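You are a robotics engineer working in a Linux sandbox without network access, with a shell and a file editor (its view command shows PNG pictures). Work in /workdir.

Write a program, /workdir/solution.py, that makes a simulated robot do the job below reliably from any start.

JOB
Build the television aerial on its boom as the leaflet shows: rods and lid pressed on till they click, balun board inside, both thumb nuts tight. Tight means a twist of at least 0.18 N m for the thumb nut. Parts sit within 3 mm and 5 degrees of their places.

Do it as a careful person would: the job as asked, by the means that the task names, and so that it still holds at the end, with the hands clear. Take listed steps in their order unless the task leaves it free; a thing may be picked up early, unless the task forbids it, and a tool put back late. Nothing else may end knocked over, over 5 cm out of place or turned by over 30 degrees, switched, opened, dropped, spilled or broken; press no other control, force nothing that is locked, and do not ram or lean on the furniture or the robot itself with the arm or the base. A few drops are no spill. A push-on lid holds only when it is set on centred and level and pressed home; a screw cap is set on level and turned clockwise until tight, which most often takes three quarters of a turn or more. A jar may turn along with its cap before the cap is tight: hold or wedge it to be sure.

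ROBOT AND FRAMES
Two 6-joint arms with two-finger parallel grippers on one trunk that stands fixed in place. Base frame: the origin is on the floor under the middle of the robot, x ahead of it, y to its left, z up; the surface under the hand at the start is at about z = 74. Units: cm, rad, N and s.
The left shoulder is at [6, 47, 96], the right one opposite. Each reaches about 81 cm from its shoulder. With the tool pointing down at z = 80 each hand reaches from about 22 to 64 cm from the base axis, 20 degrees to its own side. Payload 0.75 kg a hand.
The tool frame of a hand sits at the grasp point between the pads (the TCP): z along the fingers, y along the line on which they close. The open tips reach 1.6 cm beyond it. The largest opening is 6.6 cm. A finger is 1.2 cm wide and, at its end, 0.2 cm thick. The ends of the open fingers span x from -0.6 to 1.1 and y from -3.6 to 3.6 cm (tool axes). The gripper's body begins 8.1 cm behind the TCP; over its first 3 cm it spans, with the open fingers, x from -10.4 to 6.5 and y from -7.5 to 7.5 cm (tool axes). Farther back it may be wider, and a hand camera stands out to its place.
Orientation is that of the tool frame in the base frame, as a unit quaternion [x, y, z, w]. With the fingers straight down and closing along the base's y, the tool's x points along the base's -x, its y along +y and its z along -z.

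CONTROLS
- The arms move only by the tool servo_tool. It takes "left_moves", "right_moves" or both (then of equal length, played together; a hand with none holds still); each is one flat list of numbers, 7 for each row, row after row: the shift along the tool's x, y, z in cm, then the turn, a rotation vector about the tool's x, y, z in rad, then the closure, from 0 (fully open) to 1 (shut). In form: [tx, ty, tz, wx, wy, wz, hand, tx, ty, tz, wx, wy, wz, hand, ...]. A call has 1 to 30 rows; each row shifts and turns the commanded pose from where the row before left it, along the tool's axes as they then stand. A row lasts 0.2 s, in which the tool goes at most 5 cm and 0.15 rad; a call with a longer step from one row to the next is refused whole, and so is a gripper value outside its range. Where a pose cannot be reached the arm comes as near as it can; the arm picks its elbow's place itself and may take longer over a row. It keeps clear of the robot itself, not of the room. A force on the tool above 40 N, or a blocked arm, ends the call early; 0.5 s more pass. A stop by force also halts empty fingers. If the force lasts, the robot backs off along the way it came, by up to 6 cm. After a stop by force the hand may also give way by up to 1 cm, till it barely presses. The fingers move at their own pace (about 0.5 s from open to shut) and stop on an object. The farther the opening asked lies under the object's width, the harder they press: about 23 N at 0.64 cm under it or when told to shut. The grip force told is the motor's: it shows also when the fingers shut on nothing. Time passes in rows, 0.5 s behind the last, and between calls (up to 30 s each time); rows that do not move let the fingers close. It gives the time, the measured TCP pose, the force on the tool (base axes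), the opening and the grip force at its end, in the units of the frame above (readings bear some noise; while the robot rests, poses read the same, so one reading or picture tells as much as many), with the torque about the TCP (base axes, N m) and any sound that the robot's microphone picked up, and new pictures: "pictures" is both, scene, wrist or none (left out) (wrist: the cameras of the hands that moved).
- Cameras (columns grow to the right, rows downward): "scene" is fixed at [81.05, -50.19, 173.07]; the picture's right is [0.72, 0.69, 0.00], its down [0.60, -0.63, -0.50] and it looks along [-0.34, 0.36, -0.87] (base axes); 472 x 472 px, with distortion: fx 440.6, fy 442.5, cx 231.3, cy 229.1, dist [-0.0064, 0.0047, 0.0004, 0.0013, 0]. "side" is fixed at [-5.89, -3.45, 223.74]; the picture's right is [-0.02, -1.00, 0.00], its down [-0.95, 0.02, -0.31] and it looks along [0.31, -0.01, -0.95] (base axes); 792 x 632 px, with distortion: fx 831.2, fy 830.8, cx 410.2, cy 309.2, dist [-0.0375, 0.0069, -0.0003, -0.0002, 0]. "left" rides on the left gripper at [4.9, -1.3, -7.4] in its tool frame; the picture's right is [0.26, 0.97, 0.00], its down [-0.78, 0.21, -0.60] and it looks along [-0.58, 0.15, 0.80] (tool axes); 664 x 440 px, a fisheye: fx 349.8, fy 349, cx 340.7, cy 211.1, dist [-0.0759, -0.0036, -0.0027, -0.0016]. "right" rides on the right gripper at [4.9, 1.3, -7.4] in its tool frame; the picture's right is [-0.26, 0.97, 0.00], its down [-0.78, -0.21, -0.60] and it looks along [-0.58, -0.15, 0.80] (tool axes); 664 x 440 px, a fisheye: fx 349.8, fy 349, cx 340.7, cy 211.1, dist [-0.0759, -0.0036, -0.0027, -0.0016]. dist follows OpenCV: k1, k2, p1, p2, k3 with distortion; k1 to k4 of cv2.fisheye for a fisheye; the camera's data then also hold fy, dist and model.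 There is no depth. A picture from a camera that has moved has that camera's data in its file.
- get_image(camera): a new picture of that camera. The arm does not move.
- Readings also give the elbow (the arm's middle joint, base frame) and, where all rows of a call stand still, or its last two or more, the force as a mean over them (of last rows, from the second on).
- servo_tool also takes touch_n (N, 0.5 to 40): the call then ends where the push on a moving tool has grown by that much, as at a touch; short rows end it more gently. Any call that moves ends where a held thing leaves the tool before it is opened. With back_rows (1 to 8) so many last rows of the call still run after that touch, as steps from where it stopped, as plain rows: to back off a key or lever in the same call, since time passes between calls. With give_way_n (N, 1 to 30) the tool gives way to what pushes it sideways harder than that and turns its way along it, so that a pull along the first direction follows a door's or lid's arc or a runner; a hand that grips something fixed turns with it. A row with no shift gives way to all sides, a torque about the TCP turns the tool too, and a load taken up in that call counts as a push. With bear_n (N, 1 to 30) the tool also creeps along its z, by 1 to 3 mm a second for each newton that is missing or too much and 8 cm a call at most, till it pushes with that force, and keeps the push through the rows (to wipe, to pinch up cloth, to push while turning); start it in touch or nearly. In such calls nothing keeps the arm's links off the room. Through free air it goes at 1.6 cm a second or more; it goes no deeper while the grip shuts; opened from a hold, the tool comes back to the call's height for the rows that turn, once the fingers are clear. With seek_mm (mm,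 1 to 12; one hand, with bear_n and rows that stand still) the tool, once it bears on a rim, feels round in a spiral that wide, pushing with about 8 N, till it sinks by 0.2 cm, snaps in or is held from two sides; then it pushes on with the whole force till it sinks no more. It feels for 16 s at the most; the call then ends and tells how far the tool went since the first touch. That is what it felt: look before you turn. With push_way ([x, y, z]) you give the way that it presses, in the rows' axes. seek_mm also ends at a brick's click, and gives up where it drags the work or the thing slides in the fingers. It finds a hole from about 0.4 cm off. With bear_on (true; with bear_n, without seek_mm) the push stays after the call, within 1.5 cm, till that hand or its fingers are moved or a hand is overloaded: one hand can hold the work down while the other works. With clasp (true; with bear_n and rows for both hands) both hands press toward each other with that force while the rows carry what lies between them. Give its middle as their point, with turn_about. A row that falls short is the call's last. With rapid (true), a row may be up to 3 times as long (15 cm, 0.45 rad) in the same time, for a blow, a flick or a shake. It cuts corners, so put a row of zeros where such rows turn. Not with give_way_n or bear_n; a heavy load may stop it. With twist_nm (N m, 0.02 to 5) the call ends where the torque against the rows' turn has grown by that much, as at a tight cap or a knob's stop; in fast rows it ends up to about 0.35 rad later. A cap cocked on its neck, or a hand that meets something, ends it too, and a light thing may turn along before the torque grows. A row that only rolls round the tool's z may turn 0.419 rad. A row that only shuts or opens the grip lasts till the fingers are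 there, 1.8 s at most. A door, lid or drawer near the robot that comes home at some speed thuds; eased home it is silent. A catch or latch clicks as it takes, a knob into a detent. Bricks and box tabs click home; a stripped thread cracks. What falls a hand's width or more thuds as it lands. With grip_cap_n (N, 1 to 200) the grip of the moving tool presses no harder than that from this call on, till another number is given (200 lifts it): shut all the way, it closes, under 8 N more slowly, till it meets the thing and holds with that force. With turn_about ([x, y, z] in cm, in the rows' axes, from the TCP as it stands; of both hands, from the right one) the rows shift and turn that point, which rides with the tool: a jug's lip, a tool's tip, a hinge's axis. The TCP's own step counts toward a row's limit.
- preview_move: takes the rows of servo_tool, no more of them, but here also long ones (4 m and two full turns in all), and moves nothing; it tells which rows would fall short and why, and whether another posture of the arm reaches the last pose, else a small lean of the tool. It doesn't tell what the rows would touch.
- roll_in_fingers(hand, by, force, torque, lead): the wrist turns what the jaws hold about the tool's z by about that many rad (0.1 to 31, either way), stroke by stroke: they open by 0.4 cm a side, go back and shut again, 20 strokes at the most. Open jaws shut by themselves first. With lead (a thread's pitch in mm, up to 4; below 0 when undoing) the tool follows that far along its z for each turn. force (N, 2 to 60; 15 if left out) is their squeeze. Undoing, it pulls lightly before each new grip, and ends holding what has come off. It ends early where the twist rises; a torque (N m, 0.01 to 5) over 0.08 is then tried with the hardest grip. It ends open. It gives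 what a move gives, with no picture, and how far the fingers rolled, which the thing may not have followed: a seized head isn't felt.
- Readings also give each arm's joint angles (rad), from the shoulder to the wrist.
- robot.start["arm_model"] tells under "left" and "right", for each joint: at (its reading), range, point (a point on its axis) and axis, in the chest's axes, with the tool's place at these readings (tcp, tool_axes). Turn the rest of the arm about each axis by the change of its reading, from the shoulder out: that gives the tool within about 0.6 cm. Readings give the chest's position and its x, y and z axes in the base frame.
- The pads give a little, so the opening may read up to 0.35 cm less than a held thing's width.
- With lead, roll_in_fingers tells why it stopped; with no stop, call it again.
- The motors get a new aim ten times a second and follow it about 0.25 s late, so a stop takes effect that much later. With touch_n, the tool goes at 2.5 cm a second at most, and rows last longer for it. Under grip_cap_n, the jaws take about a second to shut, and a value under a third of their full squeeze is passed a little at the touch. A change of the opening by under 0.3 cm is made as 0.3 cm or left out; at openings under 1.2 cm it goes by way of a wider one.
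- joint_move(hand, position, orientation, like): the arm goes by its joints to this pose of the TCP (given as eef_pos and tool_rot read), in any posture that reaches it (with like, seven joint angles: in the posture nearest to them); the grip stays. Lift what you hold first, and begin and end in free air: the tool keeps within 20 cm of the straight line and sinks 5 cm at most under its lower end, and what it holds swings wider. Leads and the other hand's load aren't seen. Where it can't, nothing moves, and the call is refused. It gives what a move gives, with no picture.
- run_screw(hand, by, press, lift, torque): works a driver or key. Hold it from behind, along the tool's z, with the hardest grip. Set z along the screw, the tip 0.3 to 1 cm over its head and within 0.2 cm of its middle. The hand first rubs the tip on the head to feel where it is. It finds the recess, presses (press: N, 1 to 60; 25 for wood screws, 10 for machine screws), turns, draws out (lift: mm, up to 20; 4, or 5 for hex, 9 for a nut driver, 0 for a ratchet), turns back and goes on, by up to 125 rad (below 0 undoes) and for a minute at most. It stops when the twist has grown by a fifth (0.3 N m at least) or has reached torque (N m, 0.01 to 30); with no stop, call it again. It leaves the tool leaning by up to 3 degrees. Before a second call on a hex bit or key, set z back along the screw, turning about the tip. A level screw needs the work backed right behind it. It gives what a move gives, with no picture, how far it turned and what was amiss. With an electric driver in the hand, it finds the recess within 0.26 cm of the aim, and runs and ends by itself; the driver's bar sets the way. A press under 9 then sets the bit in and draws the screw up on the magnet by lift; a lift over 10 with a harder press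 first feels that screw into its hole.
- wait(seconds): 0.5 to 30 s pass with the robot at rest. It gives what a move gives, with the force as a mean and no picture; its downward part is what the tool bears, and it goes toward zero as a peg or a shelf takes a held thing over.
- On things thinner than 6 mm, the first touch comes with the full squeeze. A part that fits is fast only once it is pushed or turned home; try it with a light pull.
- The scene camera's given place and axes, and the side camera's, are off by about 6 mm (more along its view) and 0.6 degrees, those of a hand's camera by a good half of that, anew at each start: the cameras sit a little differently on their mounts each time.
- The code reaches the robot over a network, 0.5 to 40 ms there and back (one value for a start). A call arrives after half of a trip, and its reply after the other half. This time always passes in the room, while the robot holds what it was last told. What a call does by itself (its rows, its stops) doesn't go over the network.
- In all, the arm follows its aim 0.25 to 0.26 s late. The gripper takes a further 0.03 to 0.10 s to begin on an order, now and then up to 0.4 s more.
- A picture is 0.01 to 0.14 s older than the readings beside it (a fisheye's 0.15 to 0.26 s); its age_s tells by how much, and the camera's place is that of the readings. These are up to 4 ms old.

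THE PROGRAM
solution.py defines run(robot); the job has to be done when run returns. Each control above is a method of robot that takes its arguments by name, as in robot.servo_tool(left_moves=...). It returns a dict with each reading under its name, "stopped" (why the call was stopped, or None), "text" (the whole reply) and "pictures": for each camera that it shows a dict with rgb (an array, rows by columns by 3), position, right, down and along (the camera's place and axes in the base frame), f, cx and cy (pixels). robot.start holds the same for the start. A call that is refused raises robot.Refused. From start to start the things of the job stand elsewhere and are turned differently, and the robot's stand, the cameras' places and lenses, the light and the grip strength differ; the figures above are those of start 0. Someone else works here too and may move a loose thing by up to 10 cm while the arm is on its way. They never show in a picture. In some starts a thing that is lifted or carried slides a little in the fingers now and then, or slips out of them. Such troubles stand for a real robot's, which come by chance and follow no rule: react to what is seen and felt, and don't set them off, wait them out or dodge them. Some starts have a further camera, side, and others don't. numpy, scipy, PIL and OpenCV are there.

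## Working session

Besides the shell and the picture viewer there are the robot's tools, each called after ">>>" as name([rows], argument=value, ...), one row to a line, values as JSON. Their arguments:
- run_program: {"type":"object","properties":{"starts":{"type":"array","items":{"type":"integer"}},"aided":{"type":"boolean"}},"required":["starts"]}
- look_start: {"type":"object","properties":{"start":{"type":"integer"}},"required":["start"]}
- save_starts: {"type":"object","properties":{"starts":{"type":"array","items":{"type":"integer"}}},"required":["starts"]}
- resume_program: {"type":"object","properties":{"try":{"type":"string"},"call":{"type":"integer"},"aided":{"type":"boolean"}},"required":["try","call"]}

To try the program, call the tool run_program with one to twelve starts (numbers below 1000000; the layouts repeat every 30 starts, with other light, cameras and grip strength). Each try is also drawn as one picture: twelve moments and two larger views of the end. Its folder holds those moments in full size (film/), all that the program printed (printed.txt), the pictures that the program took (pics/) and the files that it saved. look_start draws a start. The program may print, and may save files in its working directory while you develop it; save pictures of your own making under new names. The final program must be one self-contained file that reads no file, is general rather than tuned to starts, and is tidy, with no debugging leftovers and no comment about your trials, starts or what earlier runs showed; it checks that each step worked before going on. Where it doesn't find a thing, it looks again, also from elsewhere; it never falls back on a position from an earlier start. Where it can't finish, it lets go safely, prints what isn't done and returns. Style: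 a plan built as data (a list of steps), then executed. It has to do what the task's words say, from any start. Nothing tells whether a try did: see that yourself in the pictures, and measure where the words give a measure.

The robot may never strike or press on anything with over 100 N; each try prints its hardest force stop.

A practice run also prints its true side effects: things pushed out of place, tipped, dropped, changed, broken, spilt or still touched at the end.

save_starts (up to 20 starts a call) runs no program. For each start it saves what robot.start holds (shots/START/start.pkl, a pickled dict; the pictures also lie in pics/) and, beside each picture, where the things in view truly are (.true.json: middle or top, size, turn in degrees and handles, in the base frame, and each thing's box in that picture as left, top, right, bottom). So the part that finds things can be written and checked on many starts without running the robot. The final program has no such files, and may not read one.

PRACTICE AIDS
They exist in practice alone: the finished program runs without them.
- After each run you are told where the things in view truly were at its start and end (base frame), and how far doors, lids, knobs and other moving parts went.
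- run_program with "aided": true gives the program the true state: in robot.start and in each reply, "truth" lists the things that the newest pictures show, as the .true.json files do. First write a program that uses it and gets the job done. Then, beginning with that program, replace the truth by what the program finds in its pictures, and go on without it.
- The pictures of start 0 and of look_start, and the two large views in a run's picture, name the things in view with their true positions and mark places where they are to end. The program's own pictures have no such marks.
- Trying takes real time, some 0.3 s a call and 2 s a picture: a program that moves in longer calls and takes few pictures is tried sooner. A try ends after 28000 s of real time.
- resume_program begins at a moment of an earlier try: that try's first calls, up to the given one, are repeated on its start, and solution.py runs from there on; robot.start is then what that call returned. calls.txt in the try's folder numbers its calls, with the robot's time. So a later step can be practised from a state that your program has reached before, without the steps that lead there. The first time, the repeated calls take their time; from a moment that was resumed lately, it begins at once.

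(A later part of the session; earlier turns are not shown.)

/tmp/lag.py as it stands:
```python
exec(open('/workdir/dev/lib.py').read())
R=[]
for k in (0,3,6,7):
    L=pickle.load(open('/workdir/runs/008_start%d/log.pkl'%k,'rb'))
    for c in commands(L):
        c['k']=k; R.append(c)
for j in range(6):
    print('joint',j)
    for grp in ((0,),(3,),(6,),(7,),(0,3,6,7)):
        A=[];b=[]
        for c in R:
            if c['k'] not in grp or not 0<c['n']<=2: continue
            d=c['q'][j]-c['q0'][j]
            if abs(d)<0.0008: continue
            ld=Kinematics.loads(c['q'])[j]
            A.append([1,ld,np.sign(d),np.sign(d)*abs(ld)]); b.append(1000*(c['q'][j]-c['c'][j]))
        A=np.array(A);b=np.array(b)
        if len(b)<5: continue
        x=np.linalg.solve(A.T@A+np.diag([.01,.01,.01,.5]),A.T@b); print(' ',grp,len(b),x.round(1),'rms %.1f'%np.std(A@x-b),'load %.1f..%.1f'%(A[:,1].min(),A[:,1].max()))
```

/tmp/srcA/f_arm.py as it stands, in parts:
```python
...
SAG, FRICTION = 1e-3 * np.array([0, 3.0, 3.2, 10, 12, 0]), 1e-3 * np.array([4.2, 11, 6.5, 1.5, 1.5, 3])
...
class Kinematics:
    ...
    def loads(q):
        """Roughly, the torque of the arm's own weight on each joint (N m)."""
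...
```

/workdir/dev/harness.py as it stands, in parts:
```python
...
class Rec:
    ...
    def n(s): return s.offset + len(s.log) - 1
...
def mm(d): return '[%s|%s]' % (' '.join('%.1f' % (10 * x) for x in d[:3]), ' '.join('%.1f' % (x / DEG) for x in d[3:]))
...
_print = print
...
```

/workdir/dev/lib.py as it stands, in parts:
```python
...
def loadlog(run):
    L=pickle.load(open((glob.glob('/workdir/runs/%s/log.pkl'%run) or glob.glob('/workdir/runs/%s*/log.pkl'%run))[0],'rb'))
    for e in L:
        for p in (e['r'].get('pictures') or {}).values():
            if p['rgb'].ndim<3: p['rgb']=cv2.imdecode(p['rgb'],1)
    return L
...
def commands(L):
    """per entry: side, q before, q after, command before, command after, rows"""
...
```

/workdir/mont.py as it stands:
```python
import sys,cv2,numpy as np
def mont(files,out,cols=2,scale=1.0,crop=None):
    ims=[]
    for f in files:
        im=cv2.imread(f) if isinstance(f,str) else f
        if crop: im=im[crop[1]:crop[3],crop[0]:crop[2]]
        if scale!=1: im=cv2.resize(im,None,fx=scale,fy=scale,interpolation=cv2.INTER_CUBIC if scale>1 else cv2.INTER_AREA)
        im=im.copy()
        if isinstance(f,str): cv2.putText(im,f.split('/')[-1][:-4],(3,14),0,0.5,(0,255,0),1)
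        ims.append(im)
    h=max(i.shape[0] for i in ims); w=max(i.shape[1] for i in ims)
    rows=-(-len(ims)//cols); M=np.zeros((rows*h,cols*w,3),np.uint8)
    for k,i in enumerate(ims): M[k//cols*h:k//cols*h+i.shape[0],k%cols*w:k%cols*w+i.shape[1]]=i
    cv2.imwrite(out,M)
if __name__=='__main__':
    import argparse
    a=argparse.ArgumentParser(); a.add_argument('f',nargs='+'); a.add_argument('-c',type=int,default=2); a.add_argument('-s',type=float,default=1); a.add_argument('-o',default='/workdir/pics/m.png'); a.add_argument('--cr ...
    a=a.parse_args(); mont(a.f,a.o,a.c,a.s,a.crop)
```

```bash
cd /workdir && export OMP_NUM_THREADS=1 && cat > /tmp/w.py <<'E'
exec(open('/workdir/dev/lib.py').read())
L=loadlog(sys.argv[1]); C={c['i']:c for c in commands(L)}
for i in [j for a in sys.argv[2:] for j in range(*map(int,a.split('-')))]:
    if i in C:
        c=C[i]; K=c['K']; sag=SAG*K.loads(c['q']); f=lambda v:' '.join('%5.1f'%(1e3*x) for x in v[:5])
        s=[mm(n['settle'][1]) if 'settle' in n else n['say'][:30] for n in L[i]['notes'] if 'say' in n or 'settle' in n]
        _print(i,c['n'],'dc',f(c['c']-c['c0']),'| dq',f(c['q']-c['q0']),'| lag',f(c['q']-c['c']-sag),s)
E
cp /tmp/w.py dev/lag.py; python3 dev/lag.py 020_start46 370-400 430-453 589-604
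```

```text
370 1 dc  14.2   8.8  14.7 -25.0 -26.2 | dq   8.0   7.1  13.2 -25.6 -28.6 | lag  -6.7  -7.5 -24.1   1.1   6.2 []
371 1 dc  -6.9 -23.7  -0.5  -0.0  -0.0 | dq   0.3   5.9  -3.5  -0.6  10.1 | lag   0.4  22.0 -27.1   0.5  16.5 []
372 1 dc   0.1  -4.6   4.4   0.0   0.2 | dq  -0.2  -2.2   3.5  -0.1  -1.3 | lag   0.1  24.5 -28.0   0.5  14.9 []
373 1 dc  -0.1  -4.6   4.4  -0.0  -1.8 | dq  -0.2  -1.4   2.0  -0.2  -0.4 | lag  -0.0  27.7 -30.4   0.3  16.4 []
374 1 dc  -0.1  -4.5   4.4   0.0  -1.8 | dq  -0.9  -2.8  -2.8   4.0  -0.3 | lag  -0.8  29.5 -37.6   4.3  17.9 []
375 1 dc  -0.4  -2.8   4.4  -0.0  -1.8 | dq  -0.2  -2.7   4.5  -0.1  -1.8 | lag  -0.7  29.6 -37.5   4.2  17.9 ['[1.6 0.6 -2.0|-0.1 -0.0 -0.0]']
376 1 dc  -0.1  -2.5 -52.6   0.0  30.6 | dq   0.6  -2.3 -41.1  -5.0  28.0 | lag  -0.0  29.8 -26.1  -0.8  15.1 []
377 1 dc   0.0   0.0   0.0   0.0   0.0 | dq  -0.8   0.1  -4.0   1.5   1.8 | lag  -0.8  29.9 -30.1   0.7  16.9 ['  hold [0.1 0.0 -0.1|0.1 0.0 0']
378 4 dc   7.4  45.5  53.1   3.3 -29.6 | dq   2.5  14.7  53.2  -1.5 -36.8 | lag  -5.7  -1.0 -29.8  -4.1   9.9 []
379 1 dc  -5.9 -40.1   0.0   0.0  -0.0 | dq  -1.5 -14.8  10.8   4.1  -5.7 | lag  -1.3  24.4 -19.0   0.0   4.1 []
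380 1 dc   5.6  40.5 -38.8  -0.0  -0.0 | dq  -0.4  11.1 -33.9   2.4   6.4 | lag  -7.4  -5.1 -14.2   2.4  10.4 []
381 1 dc  -7.0 -37.7  36.6  -0.0   0.0 | dq  -0.2  -8.3  26.1  -0.8  -3.5 | lag  -0.6  24.4 -24.7   1.7   7.0 []
382 1 dc   8.4  33.2 -32.4  -2.8  12.2 | dq  -0.2  -1.6 -10.8   0.7   5.0 | lag  -9.2 -10.5  -3.1   5.2  -0.2 []
383 1 dc   1.6   1.5  28.9  -1.0   0.0 | dq   3.5   3.5   8.4  -7.6   6.1 | lag  -7.4  -8.5 -23.5  -1.4   6.0 ['[-1.1 2.1 1.3|-0.6 -0.2 -0.2]']
384 4 dc  -8.2 -37.2 -41.3   2.6  30.0 | dq  -0.8  -0.6 -41.6   4.1  39.0 | lag   0.1  28.1 -23.9  -0.0  14.9 []
385 1 dc   0.0   0.0   0.0   0.0   0.0 | dq  -0.5  -2.0   2.5   1.1  -2.3 | lag  -0.5  26.1 -21.4   1.1  12.6 ['  hold [0.0 0.0 -0.0|0.1 -0.1 ']
386 1 dc   9.3  -0.0  38.2  -4.1 -38.5 | dq  -0.4  -2.3  29.9   0.6 -37.7 | lag -10.1  23.8 -29.7   5.9  13.3 []
387 1 dc  -0.2  37.3  -0.9   0.0   0.0 | dq   1.1  11.4  -1.9  -4.5   0.3 | lag  -8.8  -2.2 -30.7   1.3  13.7 []
388 1 dc   0.9 -31.9   2.9   0.0   0.0 | dq   1.9  -4.0   8.5  -1.3  -6.4 | lag  -7.8  25.7 -25.1   0.0   7.3 []
389 1 dc -13.3  -1.8 -25.7   3.2  -0.0 | dq  -5.2   0.8 -22.4   4.0   5.6 | lag   0.3  28.3 -21.8   0.8  12.8 []
390 1 dc  12.5   0.0  24.7  -0.0   0.0 | dq   2.7   0.3   4.1   1.5   4.6 | lag  -9.5  28.6 -42.3   2.3  17.5 []
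391 1 dc  -9.7   0.0   4.3   0.0   0.8 | dq   0.5  -2.7  16.7  -1.3  -9.3 | lag   0.6  25.9 -30.0   1.0   7.4 ['[-0.1 0.4 0.5|-0.0 -0.1 -0.0]', 'above [0.4 0.1 15.5|-0.1 -0.0 ']
392 5 dc   0.2  37.0  16.3  -4.9 -21.7 | dq  -1.0   4.1  21.7  -4.4 -21.2 | lag  -0.6  -7.0 -24.5   1.5   7.9 ['below [1.7 0.1 6.5|-0.1 -0.2 -']
393 1 dc  10.2   0.0 -29.0   3.1  15.3 | dq   1.2   4.0 -23.2   1.2  19.3 | lag  -9.7  -3.1 -18.8  -0.4  11.8 []
394 1 dc -10.2 -34.6  23.8   0.0  -9.3 | dq  -1.4  -1.7   7.8   4.1  -5.5 | lag  -0.9  29.8 -34.8   3.7  15.6 []
395 1 dc  10.0  -2.0   4.5  -2.4  -1.8 | dq   2.4   2.0  -5.6  -5.5   5.1 | lag  -8.5  33.8 -44.9   0.5  22.6 []
396 1 dc  -8.4  -2.1   4.6   0.0  -1.8 | dq  -0.8  -6.9  13.7  -0.3  -7.0 | lag  -1.0  29.1 -35.8   0.2  17.4 []
397 1 dc  -1.5  37.5 -33.6  -0.0  -1.1 | dq  -0.2   5.6 -19.3  -3.2  -3.1 | lag   0.3  -3.0 -21.5  -3.0  15.2 []
398 1 dc  -0.1   0.0  28.6   0.0   0.0 | dq   0.3  -1.3   3.6  -0.9  -4.8 | lag   0.7  -4.3 -46.5  -3.9  10.3 ['[3.9 -1.7 -2.6|0.4 0.6 0.4]']
399 4 dc   0.1 -37.2 -59.0   0.0  38.1 | dq  -1.0  -4.1 -34.9   2.8  41.5 | lag  -0.4  28.8 -22.4  -1.1  13.7 ['press on the four long rods: t']
430 1 dc   6.8  -2.5 -38.5  -0.0  16.8 | dq   2.2   4.9 -17.0   1.5  10.6 | lag  -5.6 -26.5  33.1   4.5 -13.2 []
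431 1 dc -11.1 -38.5   0.3   0.4  -0.1 | dq  -0.6 -12.6  -5.7  -1.8   1.4 | lag   4.9  -0.5  27.0   2.2 -11.9 []
432 1 dc   5.7  38.1  -0.0  -0.0   0.0 | dq   0.2   8.0  -1.8  -0.8   1.3 | lag  -0.6 -30.7  25.2   1.5 -10.6 []
433 1 dc  -1.1   2.4  34.7  -0.0   0.4 | dq  -1.0   4.2  16.2  -1.2  -3.2 | lag  -0.4 -28.8   6.8   0.2 -14.1 []
434 1 dc  -0.4 -35.8 -32.0   0.0  -0.0 | dq   0.1  -3.5 -11.3   3.3   4.6 | lag   0.1   3.4  27.5   3.5  -9.6 []
435 1 dc   0.0  33.3  -0.0   0.2   0.0 | dq  -0.5   1.7  -8.2  -2.3  -3.6 | lag  -0.5 -28.2  19.3   1.0 -13.2 ['[2.7 1.5 -2.0|-0.4 0.5 -0.1]']
436 4 dc  -0.2 -42.2 -25.2   0.0  24.1 | dq  -0.0 -14.4 -17.7   0.1  26.3 | lag  -0.3  -0.3  26.7   1.1 -11.0 []
437 1 dc   0.0   0.0   0.0   0.0   0.0 | dq   0.1  -2.1   3.2  -0.4  -3.9 | lag  -0.2  -2.5  29.9   0.7 -14.9 ['  hold [0.2 -0.0 -0.2|0.0 0.0 ']
438 1 dc   7.8  36.1  44.8   3.3 -22.8 | dq   0.9   8.0  33.2   7.4 -22.0 | lag  -7.1 -30.6  18.5   4.8 -14.0 []
439 1 dc  -7.4  -0.0 -26.4   0.0  11.9 | dq   0.0   3.2 -17.2  -1.1  15.7 | lag   0.3 -27.5  27.6   3.7 -10.2 []
440 1 dc   7.1 -32.8  -0.0  -2.4   0.0 | dq   0.6  -5.2  -7.4  -2.5   3.0 | lag  -6.2   0.2  20.2   3.6  -7.3 []
441 1 dc  -5.7  32.3  26.3  -0.0   0.0 | dq   0.7   3.5  16.5  -1.2  -2.8 | lag   0.2 -28.6  10.4   2.4  -9.9 []
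442 1 dc   0.3   0.0 -26.6   0.0   0.0 | dq  -0.1   6.1 -20.3   1.2   9.8 | lag  -0.2 -22.6  16.7   3.6  -0.1 []
443 1 dc  -0.0 -29.0  21.8   0.0 -11.1 | dq  -0.1   0.2   8.1   2.1 -14.2 | lag  -0.3   6.6   3.0   5.7  -3.3 ['[-1.0 1.4 2.9|-0.2 -0.1 -0.0]']
444 4 dc  -0.0  -7.6 -35.2   0.0  31.7 | dq  -0.1  -9.0 -18.0  -3.7  28.9 | lag  -0.3   5.2  20.2   1.9  -6.1 []
445 1 dc   0.0   0.0   0.0   0.0   0.0 | dq  -0.5  -1.1   0.8   1.3  -1.3 | lag  -0.8   4.1  21.0   3.3  -7.3 ['  hold [0.1 0.0 -0.1|0.1 0.0 -']
446 1 dc  -0.2  36.8  36.9  -0.0 -31.6 | dq   0.8   1.7  29.7   0.6 -35.9 | lag   0.3 -31.0  13.8   3.9 -11.7 []
447 1 dc   0.3  -0.3 -17.1   0.0   9.3 | dq  -0.4   3.8  -6.2   0.1  15.3 | lag  -0.5 -26.9  24.7   4.0  -5.6 []
448 1 dc  -6.3 -33.8  -2.0   0.0  -9.1 | dq  -3.6  -1.4 -10.3   0.9  -8.4 | lag   2.2   5.4  16.4   5.0  -5.0 []
449 1 dc  10.9  -0.0  19.4  -0.0   7.5 | dq   1.3  -6.7  11.2  -2.4   1.5 | lag  -7.5  -1.2   8.3   2.6 -11.1 []
450 1 dc   1.9  31.7 -14.5  -0.0   0.0 | dq   3.5   6.7   2.5  -0.4   3.8 | lag  -5.9 -26.2  25.3   2.1  -7.2 []
451 1 dc -10.6  -0.0  -4.7  -0.0   0.0 | dq  -0.9  -0.2  -0.2  -0.4  -2.5 | lag   3.8 -26.4  29.8   1.8  -9.7 ['[-1.9 -0.8 2.0|0.3 -0.2 0.1]']
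452 4 dc   4.0 -38.9 -14.9  -0.0  25.5 | dq  -1.0 -10.2 -17.1   0.5  24.2 | lag  -1.2   2.4  27.6   2.3 -11.1 ['press on the four long rods: t']
589 1 dc   5.3  13.2  -8.4  13.8  -2.9 | dq  -0.2  12.5   2.2   9.8  -8.2 | lag  -6.4  -6.3 -17.4  -1.0   5.7 []
590 1 dc   0.3 -23.7   0.5   0.0  -0.5 | dq   0.7   4.9 -16.1   2.4  19.0 | lag  -5.9  22.4 -34.0   1.4  25.2 []
591 1 dc  -6.8  -4.9   5.2   0.0  -2.3 | dq  -0.4  -2.5   3.7   0.4  -6.9 | lag   0.5  24.7 -35.5   1.8  20.5 []
592 1 dc  -0.2  -4.7   5.1   0.0  -2.3 | dq   0.3  -1.9   7.7  -4.9  -7.1 | lag   1.0  27.6 -33.0  -3.1  15.8 []
593 1 dc   0.1  -4.7   5.0  -0.0  -2.2 | dq  -0.3  -2.8   1.9   2.8   0.1 | lag   0.6  29.5 -36.0  -0.2  18.1 []
594 1 dc   9.3  -2.7   4.9  -7.8  -2.1 | dq   0.1  -7.3  11.8  -6.5 -12.8 | lag  -8.6  25.0 -29.1   1.1   7.3 ['[-3.5 -0.2 -1.8|-0.3 -0.2 0.4]']
595 1 dc  -9.3  -4.2 -42.2   6.7  17.6 | dq   0.9  -5.0 -26.8   3.5  19.5 | lag   1.6  24.2 -13.8  -2.2   9.1 []
596 1 dc   0.0   0.0   0.0   0.0   0.0 | dq  -0.3   0.3  -3.9  -1.3   2.7 | lag   1.3  24.4 -17.7  -3.5  11.9 ['  hold [0.1 0.0 -0.2|-0.1 -0.6']
597 4 dc  -5.2  51.8  25.5  12.3  -2.7 | dq  -7.0  23.3  12.0  15.9  -3.8 | lag  -0.5  -4.1 -31.2   0.2  11.0 []
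598 1 dc  13.0 -37.2   0.2  -5.5   0.0 | dq   5.7  -2.6  -0.7   0.2   4.2 | lag  -7.8  30.4 -32.1   5.8  15.2 []
599 1 dc  -8.1  -4.1   4.0  -2.2  -0.5 | dq   0.3  -6.9   1.9  -3.5  -1.6 | lag   0.6  27.7 -34.2   4.5  14.0 []
600 1 dc   0.1  41.1   0.8  -1.2  -1.9 | dq   0.0   4.0   6.9  -3.6   1.9 | lag   0.5  -9.4 -28.0   2.1  18.0 []
601 1 dc   0.0 -39.7 -39.1  -0.0  -2.1 | dq  -1.7  -0.2 -38.3   0.1  -2.6 | lag  -1.2  30.0 -27.4   2.1  17.2 []
602 1 dc  -1.3   0.0  36.7   0.0   0.0 | dq  -0.4  -7.3  23.1  -4.9   2.7 | lag  -0.3  22.8 -40.9  -2.8  20.0 ['[-5.7 0.2 -4.9|-0.1 -0.5 0.3]']
603 1 dc  -0.2   0.0   0.0   0.0   0.0 | dq  -0.4   0.1  -0.3   1.8   2.3 | lag  -0.6  23.0 -41.3  -1.0  22.4 []
```

```bash
cd /workdir && ls && wc -l src/*.py
```

```text
crops.py
dev
mk.py
mont.py
pics
runs
shots
solution.py
src
start0
survey.py
survey.txt
survey2.py
   111 src/a_geom.py
   125 src/b_shape.py
   193 src/c_things.py
   148 src/d_view.py
   121 src/e_fit.py
   243 src/f_arm.py
   281 src/g_plan.py
   190 src/h_spot.py
   193 src/i_bench.py
   451 src/j_work.py
    22 src/k_run.py
  2078 total
```

```bash
cd /workdir && cat src/a_geom.py src/b_shape.py src/c_things.py
```

```text
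import functools
import itertools
from collections import Counter, namedtuple

import cv2
import numpy as np
from scipy.sparse import csr_matrix
from scipy.sparse.csgraph import dijkstra
from scipy.spatial import ConvexHull
from scipy.spatial.transform import Rotation

# ------------------------------------------------------------------ geometry
# Units are cm, rad and N. A pose is a 4 x 4 matrix; most helpers also take stacks of them.

X, Y, Z = np.eye(3)
DEG = np.pi / 180


def unit(v):
    v = np.asarray(v, float)
    return v / np.maximum(np.linalg.norm(v, axis=-1, keepdims=True), 1e-12)


def norm(v):
    return np.linalg.norm(v, axis=-1)


def ramp(x, a, b):
    """Goes from 0 at a to 1 at b."""
    return np.clip((x - a) / (b - a), 0, 1)


def rot(w):
    w = np.asarray(w, float)
    return Rotation.from_rotvec(w.reshape(-1, 3)).as_matrix().reshape(w.shape + (3,))


def rotvec(R):
    return Rotation.from_matrix(R.reshape(-1, 3, 3)).as_rotvec().reshape(R.shape[:-1])


def pose(p=(0, 0, 0), R=np.eye(3)):
    T = np.zeros(np.broadcast_shapes(np.shape(p)[:-1], np.shape(R)[:-2]) + (4, 4))
    T[..., :3, 3], T[..., :3, :3], T[..., 3, 3] = p, R, 1
    return T


def turn(axis, angle):
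    return pose(R=rot(np.multiply.outer(angle, axis)))


def frame(p, y, z):
    """The pose at p with this z axis, and its y axis as near to y as can be."""
    z = unit(z)
    x = unit(np.cross(y, z))
    return pose(p, np.column_stack([x, np.cross(z, x), z]))


def inv(T):
    back = np.swapaxes(T[..., :3, :3], -1, -2)
    return pose(-(back @ T[..., :3, 3:])[..., 0], back)


def carry(T, points):
    """The points, given in the frame T, in the frame that T is given in."""
    points = np.asarray(points, float)
    moved = np.atleast_2d(points) @ np.swapaxes(T[..., :3, :3], -1, -2) + T[..., None, :3, 3]
    return moved[..., 0, :] if points.ndim == 1 else moved


def shifted(T, d):
    return pose(T[..., :3, 3] + d, T[..., :3, :3])


def raised(T, height):
    return shifted(T, np.multiply.outer(height, Z))


def exp6(d):
    return pose(d[..., :3], rot(d[..., 3:]))


def log6(T):
    return np.concatenate([T[..., :3, 3], rotvec(T[..., :3, :3])], axis=-1)


def gap(A, B):
    """Distance and angle between two poses."""
    d = log6(inv(A) @ B)
    return norm(d[..., :3]), norm(d[..., 3:])


def blend(A, B, t):
    return A @ exp6(np.multiply.outer(t, log6(inv(A) @ B)))


def angle(a, b):
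    return np.arccos(np.clip((unit(a) * unit(b)).sum(-1), -1, 1))


def adjoint(T):
    """Takes a small motion in T's frame to the frame that T is given in."""
    A = np.zeros((6, 6))
    A[:3, :3] = A[3:, 3:] = T[:3, :3]
    A[:3, 3:] = np.cross(T[:3, 3], T[:3, :3].T).T
    return A


def spread(cm, degrees):
    """A pose's covariance, from its doubt along and about its own axes."""
    return np.diag(np.r_[np.ones(3) * cm, np.ones(3) * degrees * DEG] ** 2)

# -------------------------------------------------------------------- shapes

COLOURS = ['blue', 'unblue', 'orange', 'red', 'yellow', 'green', 'metal', 'black', 'grey', 'hole', 'tin']
Piece = namedtuple('Piece', 'corners colour step hole')


def solid(corners, colour, step=0.25, hole=False):
    return Piece(np.array(corners, float), colour, step, hole)


def box(x, y, z, colour, step=0.25):
    """Each side is a pair of limits, or a length centred on zero."""
    sides = [s if np.ndim(s) else (-s / 2, s / 2) for s in (x, y, z)]
    return solid(list(itertools.product(*sides)), colour, step)


def cylinder(a, b, radius, colour, step=0.4, sides=16, hole=False):
    axis = unit(np.subtract(b, a))
    T = frame(a, X if abs(axis[0]) < 0.9 else Y, axis)
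    t = np.arange(sides) * 2 * np.pi / sides
    ring = radius * (np.outer(np.cos(t), T[:3, 0]) + np.outer(np.sin(t), T[:3, 1]))
    return solid(np.vstack([ring + a, ring + b]), colour, step, hole)


def bore(centre, radius, out=Z):
    """The mouth of a round hole, drawn as a dark disc on its face."""
    return cylinder(np.add(centre, -0.05 * out), np.add(centre, 0.01 * out), radius, 'hole', hole=True)


class Solid:
    """A union of convex pieces."""

    def __init__(self, pieces):
        self.pieces, self.hulls = pieces, [ConvexHull(piece.corners) for piece in pieces]
        planes = [h.equations[np.unique(h.equations.round(3) + 0.0, axis=0, return_index=True)[1]] for h in self.hulls]
        self.planes, self.first = np.vstack(planes), np.cumsum([0] + [len(p) for p in planes[:-1]])
        self.corners = np.vstack([p.corners for p in pieces])
        self.low, self.high = self.corners.min(0), self.corners.max(0)
        self.centre = (self.low + self.high) / 2
        self.radius = norm(self.corners - self.centre).max()

    def cloud(self):
        """The corners, and points along the edges between them."""
        ends = np.vstack([p.corners[np.roll(h.simplices, k, 1)[:, :2]] for p, h in zip(self.pieces, self.hulls) for k in range(3)])
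        points = np.vstack([self.corners, np.linspace(ends[:, 0], ends[:, 1], 9).reshape(-1, 3)])
        return points[np.unique((points / 1.2).round(), axis=0, return_index=True)[1]]

    def depths(self, points):
        """How far each point lies outside each piece (negative inside)."""
        return np.maximum.reduceat(points @ self.planes[:, :3].T + self.planes[:, 3], self.first, axis=1)

    def clearance(self, points, most=1.5):
        near = points[(np.abs(points - self.centre) < self.high - self.centre + most).all(1)]
        return self.depths(near).min(initial=most)

    def hides(self, eye, points, grow=0.0):
        """Which of the lines from the eye to the points pass through the solid."""
        start = self.planes[:, :3] @ eye + self.planes[:, 3] - grow
        slope = (points - eye) @ self.planes[:, :3].T
        slope[np.abs(slope) < 1e-9] = 1e-9
        t = -start / slope
        enter = np.maximum.reduceat(np.where(slope < 0, t, 0.0), self.first, axis=1)
        leave = np.minimum.reduceat(np.where(slope > 0, t, 1.0), self.first, axis=1)
        return (np.maximum(enter, 0) < np.minimum(leave, 1)).any(1)


class Shape(Solid):
    """A solid with coloured points sampled on its edges and faces."""

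    def __init__(self, pieces):
        super().__init__(pieces)
        edges, faces = [], []
        for k, (hull, piece) in enumerate(zip(self.hulls, pieces)):
            edges += self.edge_samples(hull, piece, k)
            faces += self.face_samples(hull, piece, k)
        self.colours = np.array([COLOURS.index(p.colour) for p in pieces])
        edges, faces = np.array(edges), np.array(faces)
        p, n1, n2, own = edges[:, :3], edges[:, 6:9], edges[:, 9:12], edges[:, 12].astype(int)
        disc = np.array([piece.hole for piece in pieces])[own]
        seam = (self.depths(p + 0.04 * n1 - 0.02 * n2).min(1) < 0) | (self.depths(p + 0.04 * n2 - 0.02 * n1).min(1) < 0)
        edges = edges[np.where(disc, self.depths(p).min(1) > -0.01, ~seam)]
        faces = faces[self.depths(faces[:, :3] + 0.03 * faces[:, 3:6]).min(1) > 0]
        self.edge, self.tangent, self.side1, self.side2 = np.split(edges[:, :12], 4, axis=1)
        self.edge_colour = self.colours[edges[:, 12].astype(int)]
        self.spacing = edges[:, 13]
        self.sharp = (self.side1 * self.side2).sum(1) < 0.5
        self.face, self.normal = faces[:, :3], faces[:, 3:6]
        self.face_colour, self.area = self.colours[faces[:, 6].astype(int)], faces[:, 7]
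        self.middle = self.area @ self.face / self.area.sum()
        points = np.vstack([self.corners, self.edge, self.face])
        self.cloud = points[np.unique((points / 0.4).round(), axis=0, return_index=True)[1]]

    @staticmethod
    def edge_samples(hull, piece, k):
        rows = []
        for f, (corners, neighbours) in enumerate(zip(hull.simplices, hull.neighbors)):
            for i, g in enumerate(neighbours):
                n1, n2 = hull.equations[[f, g], :3]
                if g > f and n1 @ n2 < 0.9999:
                    a, b = piece.corners[np.delete(corners, i)]
                    n = max(1, round(norm(b - a) / piece.step))
                    rows += [np.r_[a + (b - a) * (j + 0.5) / n, unit(b - a), n1, n2, k, norm(b - a) / n]
                             for j in range(n)]
        return rows

    @staticmethod
    def face_samples(hull, piece, k):
        a, b, c = piece.corners[hull.simplices].transpose(1, 0, 2)
        area = np.cumsum(np.linalg.norm(np.cross(b - a, c - a), axis=1) / 2)
        i = np.arange(max(2, int(area[-1] / (1.5 * piece.step) ** 2))) + 0.5
        t = np.searchsorted(area, i / len(i) * area[-1])
        u, v = np.sqrt(i * 0.7549 % 1)[:, None], (i * 0.5698 % 1)[:, None]
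        p = a[t] + u * (b[t] - a[t]) + u * v * (c[t] - b[t])
        return list(np.column_stack([p, hull.equations[t, :3], np.tile([k, area[-1] / len(t)], (len(t), 1))]))

    def outline(self, eye):
        """The edge points in sight from the eye, and which of them lie on a piece's rim."""
        look = eye - self.edge
        f1, f2 = (look * self.side1).sum(1) > 0, (look * self.side2).sum(1) > 0
        index = np.flatnonzero((f1 != f2) | (f1 & f2 & self.sharp))
        index = index[~self.hides(eye, self.edge[index] + 0.03 * unit(look[index]), -0.004)]
        return index, (f1 != f2)[index]



# -------------------------------------------------------------------- things
# Each part is drawn as it stands on the boom: x along the boom, z up, its lowest point at z = 0.

BOARD_TOP, BOARD_SIZE, BOARD_THICK = 74.8, np.array([90.0, 34.0]), 0.8
BOOM_TOP = 8.7
HOLES = -25.55 + 4.6 * np.arange(8)
STUDS = (17.0, 25.7)
OPENING = 6.6
LEAFLET_WIDTH, LEAFLET_SLOPE = 42.3, np.array([0, 15.0, 26.0])


def sides(a, b):
    """The limits from a to b, and their mirror image."""
    return [(a, b), (-b, -a)]


def board_shape():
    return Shape([box(*BOARD_SIZE, (-BOARD_THICK, 0), 'blue', 1.5)])


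def border_shape():
    """Bands on either side of the board's edge, by which it is first found in a picture."""
    (x, y), z = BOARD_SIZE / 2, (-0.1, 0)
    return Shape([strip for a, b, colour in ((-2.5, 0, 'blue'), (0, 2.5, 'unblue')) for strip in
                  [box(2 * x, s, z, colour, 1.2) for s in sides(y + a, y + b)]
                  + [box(s, 2 * y - 5, z, colour, 1.2) for s in sides(x + a, x + b)]])


def boom_shape():
    tube = (BOOM_TOP - 1.5, BOOM_TOP)
    return Shape([box(54.55, 1.5, tube, 'metal', 0.6), box((-20, 17), 8, (0, 0.95), 'grey', 0.9)]
                 + [box(x, 1.5, tube, 'black', 0.4) for x in sides(27.275, 27.6)]
                 + [box((x - 1, x + 1), 1.45, (0.95, tube[0]), 'black', 0.6) for x in (-13.9, 9.9)]
                 + [bore((x, 0, BOOM_TOP), 0.26) for x in HOLES]
                 + [cylinder((x, 0, BOOM_TOP), (x, 0, 10.5), 0.25, 'metal', 0.25) for x in STUDS])


def leaflet_shape():
    """The leaflet with its prop and a little room around them; the origin is the middle of its lower edge."""
    side = [-0.6 * Y, LEAFLET_SLOPE + [0, -0.3, 0.6], LEAFLET_SLOPE + Y, (LEAFLET_SLOPE[1] + 2) * Y]
    return Shape([solid([p + s * (LEAFLET_WIDTH / 2 + 0.8) * X for p in side for s in (-1, 1)], 'grey', 1.0)])


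def rod_shape(length, colour):
    leg = (1.3, 0), (1.3, 1.4), (0.8, 1.4), (0.8, 0.2), (1.0, 0)
    return Shape([box(1.8, 2.57, (1.4, 3.1), colour), cylinder((0, -length / 2, 2.3), (0, length / 2, 2.3), 0.4, 'metal'),
                  cylinder(0.9 * Z, 1.4 * Z, 0.22, colour, sides=8)]
                 + [solid([(x, s * y, z) for x in (-0.9, 0.9) for y, z in leg], colour) for s in (-1, 1)])


def nut_shape():
    return Shape([cylinder((0, 0, 1.68), (0, 0, 3.4), 1.28, 'red', 0.3, 24),
                  cylinder((0, 0, 0), (0, 0, 1.68), 0.9, 'red', 0.3, 20), bore((0, 0, 0), 0.28, -Z)])


def balun_shape():
    return Shape([box(3.5, 4.3, (0, 0.18), 'green'), box(2.0, 2.6, (0.18, 2.2), 'tin')])


def lid_shape():
    return Shape([box(5.0, 5.8, (0, 2.6), 'yellow')])


def dipole_shape():
    floor, ledge, top = 1.7, 2.12, 2.8
    pieces = [box(5.0, 5.8, (1.3, floor), 'grey'), box((2.5, 5.7), 2.6, (1.3, 1.8), 'grey'), bore((4.5, 0, 1.8), 0.33)]
    pieces += [box((-2.5, 5.7), y, (0, 1.3), 'grey') for y in sides(0.8, 1.3)]
    for (x, y), z in (((2.5, 2.9), (floor, ledge)), ((2.165, 2.565), (ledge, top))):
        pieces += [box(s, 2 * y, z, 'grey') for s in sides(1.87, x)] + [box(3.74, s, z, 'grey') for s in sides(2.285, y)]
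    for s in (-1, 1):
        bend = [(1.43 * np.cos(t), s * (9.6 + 1.43 * np.sin(t)), 1.7) for t in np.linspace(0, np.pi, 6)]
        loop = [(1.43, s * 2.9, 1.7)] + bend + [(-1.43, s * 2.9, 1.7)]
        pieces += [cylinder(a, b, 0.28, 'metal', 0.5, 12) for a, b in zip(loop, loop[1:])]
    return Shape(pieces)


def reflector_shape():
    return Shape([box(1.7, 2.5, (5.3, 10.9), 'black', 0.3), box((0.85, 5.3), 2.5, (5.3, 5.92), 'black', 0.3),
                  bore((4.3, 0, 5.92), 0.33)]
                 + [box(3.0, y, (0, 5.3), 'black', 0.3) for y in sides(0.85, 1.25)]
                 + [cylinder((0, s * 1.25, z), (0, s * 12, z), 0.4, 'metal', 0.6)
                    for s in (-1, 1) for z in (0.95, 3.0, 7.0, 9.7)])


def finger_blades(width):
    tip = [(x, y, 1.6) for x in (-0.14, 0.86) for y in (0.015, 0.17)]
    root = [(x, y, -4.0) for x, y in ((-2.05, 0.52), (1.92, 0.6), (1.98, 2.58), (-2.05, 2.0))]
    return [solid((np.array(tip + root) + width / 2 * Y) * [1, s, 1], 'grey', 0.3) for s in (-1, 1)]


def finger_roots(width):
    side = (-2.1, -3.8), (1.95, -3.75), (2.5, -4.3), (2.85, -5.0), (2.85, -5.8), (2.2, -6.6), (2.0, -8.2), (-2.9, -8.2), (-2.9, -6)
    corners = np.array([(x, y + width / 2, z) for x, z in side for y in (0.55, 2.95)])
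    return [solid(corners * [1, s, 1], 'grey', 1.0) for s in (-1, 1)]


@functools.cache
def hand_solid(width):
    """The fingers, the rail, the bracket on one side of it, the camera on the other, and the wrist."""
    bracket = (-9.8, -9.3), (-12.1, -12.5), (-8.1, -14.7), (-3.5, -14), (-3.5, -9.3)
    camera = (6.5, 1.3, -8.1), (5.6, 2.6, -7.1), (2, 2.6, -7.1), (2, 2.8, -10.8), (6.5, 2.8, -10.8)
    return Solid(finger_blades(width) + finger_roots(width)
                 + [box((-2.7, 2.4), 15.2, (-10.6, -7.8), 'grey'), cylinder(-9 * Z, -23 * Z, 4.4, 'grey', sides=8),
                    solid([(x, y, z) for x, z in bracket for y in (-2.5, 2.5)], 'grey'),
                    solid([(x, s * y, z) for x, y, z in camera for s in (-1, 1)], 'grey')])


# A pinch: the point between the fingers, their closing line, the width there, how far the tips reach past the point,
# a penalty, the most lean at which the part may be fitted from this hold (None: only carried), and the tips' middle.
# A grasp: the tool's pose in the part's frame; where the fingers come askew, they turn the part by skew as they shut.
FINGERTIP, MAKESHIFT = np.array([0.36, 0, 1.6]), 3
Pinch = namedtuple('Pinch', 'point line width past penalty lean tip', defaults=[None, FINGERTIP])
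Grasp = namedtuple('Grasp', 'T width opening penalty lean skew', defaults=[0])


class Kind:
    """A sort of part: its shape, how often it looks the same in a turn, the heights over its seat at which it may catch
    on the way down, how it can lie and how it can be held."""

    def __init__(self, name, shape, folds, gates, downs, pinches):
        self.name, self.shape, self.folds, self.gates, self.pinches = name, shape, folds, gates, pinches
        self.rests = [self.resting(unit(down)) for down in downs]

    def resting(self, down):
        T = turn(unit(np.cross(down, -Z) + 1e-9 * Y), angle(down, -Z))
        x, y, _ = carry(T, self.shape.middle)
        return shifted(T, [-x, -y, -carry(T, self.shape.corners)[:, 2].min()])

    def attitudes(self, rest, step):
        """The rest at all headings that look different, so many degrees apart."""
        return turn(Z, np.arange(0, 360 / (self.folds if abs(rest[2, 2]) > 0.99 else 1), step) * DEG) @ rest

    def twin(self, T, like):
        """Of the poses in which the part looks as at T, the one that is turned least from like."""
        twins = T @ turn(Z, np.arange(0, 360, 1 if self.folds > 2 else 360 / self.folds) * DEG)
        return twins[gap(like, twins)[1].argmin()]

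    def cores(self):
        """For each rest, points just under the faces that show from above, as many of each colour, and their colours."""
        shape, cores = self.shape, []
        for T in self.rests:
            up = T[2, :3]
            shown = shape.area * np.maximum(shape.normal @ up + 0.4, 0) * (shape.face_colour != COLOURS.index('hole'))
            shown *= ~shape.hides(shape.centre + 200 * up, shape.face + 0.1 * shape.normal)
            area = np.cumsum(shown / (np.bincount(shape.face_colour, shown)[shape.face_colour] + 0.5))
            i = np.searchsorted(area, (np.arange(60) + 0.5) / 60 * area[-1])
            cores.append((shape.face[i] - 0.1 * shape.normal[i], shape.face_colour[i]))
        return cores

    def grasps(self):
        """The tool's poses in the part's frame, from all round each pinch, that leave the rest of the part free."""
        found = {}
        for point, line, width, past, penalty, lean, tip in self.pinches:
            opening = min(OPENING, round(width + (1.4 if width > 1 else 0.9), 1))
            base = frame(point, line, Z if abs(line[1]) > 0.9 else Y)
            for T in base @ turn(Y, np.arange(0, 360, 10) * DEG):
                for T in T @ turn(Z, [0, np.pi]) @ pose(past * Z - tip):
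                    points = carry(inv(T), self.shape.cloud)
                    proud = points[np.abs(points[:, 1]) > width / 2 + 0.05]
                    if min(hand_solid(opening).clearance(points), hand_solid(width).clearance(proud)) > 0.19:
                        for twin in turn(Z, np.arange(self.folds) * 2 * np.pi / self.folds) @ T:
                            found.setdefault(tuple(twin.round(3).ravel()), Grasp(twin, width, opening, penalty, lean))
        return list(found.values())


def rod_kind(name, length, colour):
    return Kind(name, rod_shape(length, colour), 2, [1.3, 0.68], [-Z, X, Z],
                [Pinch((0, 0, 2.25), X, 1.8, 0.5, 0, 42), Pinch((0, 0, 1.1), Y, 2.6, 0.35, 0),
                 Pinch((0, 0, 1.1), Y, 2.6, 0.15, 1), Pinch((0.55, 0, 0.9), Y, 2.6, 0.3, 1)]
                + [Pinch((0, y, 2.3), rot(roll * DEG * Y) @ X, 0.8, past, y + abs(np.sin(2 * roll * DEG)) + 8 * (0.45 - past))
                   for y in (3.0, 4.5, length / 2 - 1.1) for roll in range(0, 180, 15) for past in (0.45, 0.28)])


SHORT_ROD, LONG_ROD = rod_kind('short rod', 12.5, 'orange'), rod_kind('long rod', 14.8, 'black')
NUT = Kind('thumb nut', nut_shape(), 12, [1.2], [-Z, X, Z],
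           [Pinch((0, 0, 2.5), Y, 2.56, 0.7, 0, 1, 1.6 * Z), Pinch((0, 0, 2.5), Y, 2.56, 0.45, 0.2),
            Pinch((0, 0, 2.5), Y, 2.56, 0.25, 2.5)])
LID = Kind('lid', lid_shape(), 2, [0.6], [-Z], [Pinch((0, 0, 1.7), Y, 5.8, 0.6, 1, 22), Pinch((0, 0, 1.7), X, 5.0, 0.6, 0)])
BALUN = Kind('balun board', balun_shape(), 2, [0.95], [-Z, Z, (2.02, 0, 0.75), (0, 2.02, 0.85)],
             [Pinch((0, 0, 1.55), X, 2.0, 0.4, 0, 22), Pinch((0, 0, 1.55), Y, 2.6, 0.4, 0, 22),
              Pinch((0, 0, 0.1), X, 3.5, 0.5, 2), Pinch((0, 0, 0.1), Y, 4.3, 0.5, 2)])
DIPOLE = Kind('dipole', dipole_shape(), 1, [1.7], [-Z],
              [Pinch((4.2, 0, 1.1), Y, 2.6, 0.5, 0, 32), Pinch((0, 2.35, 1.7), X, 5.0, 0.3, 1.5),
               Pinch((0, -2.35, 1.7), X, 5.0, 0.3, 1.5)])
REFLECTOR = Kind('reflector', reflector_shape(), 1, [5.3, 1.8], [-Z, (-5.6, 0, 0.65)],
                 [Pinch((0, 0, 9.9), X, 1.7, 0.7, 0, 22), Pinch((0, 0, 8.35), Y, 2.5, 0.3, 2)])
KINDS = [REFLECTOR, DIPOLE, LID, BALUN, NUT, SHORT_ROD, LONG_ROD]
BOARD, BORDER, BOOM, LEAFLET = board_shape(), border_shape(), boom_shape(), leaflet_shape()
ROBOT_BODY = Solid([box((-40, 17.5), 160, (60, 83.3), 'grey')] + [box((-8, 20), y, (83, 89), 'grey') for y in sides(37, 57)])
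```

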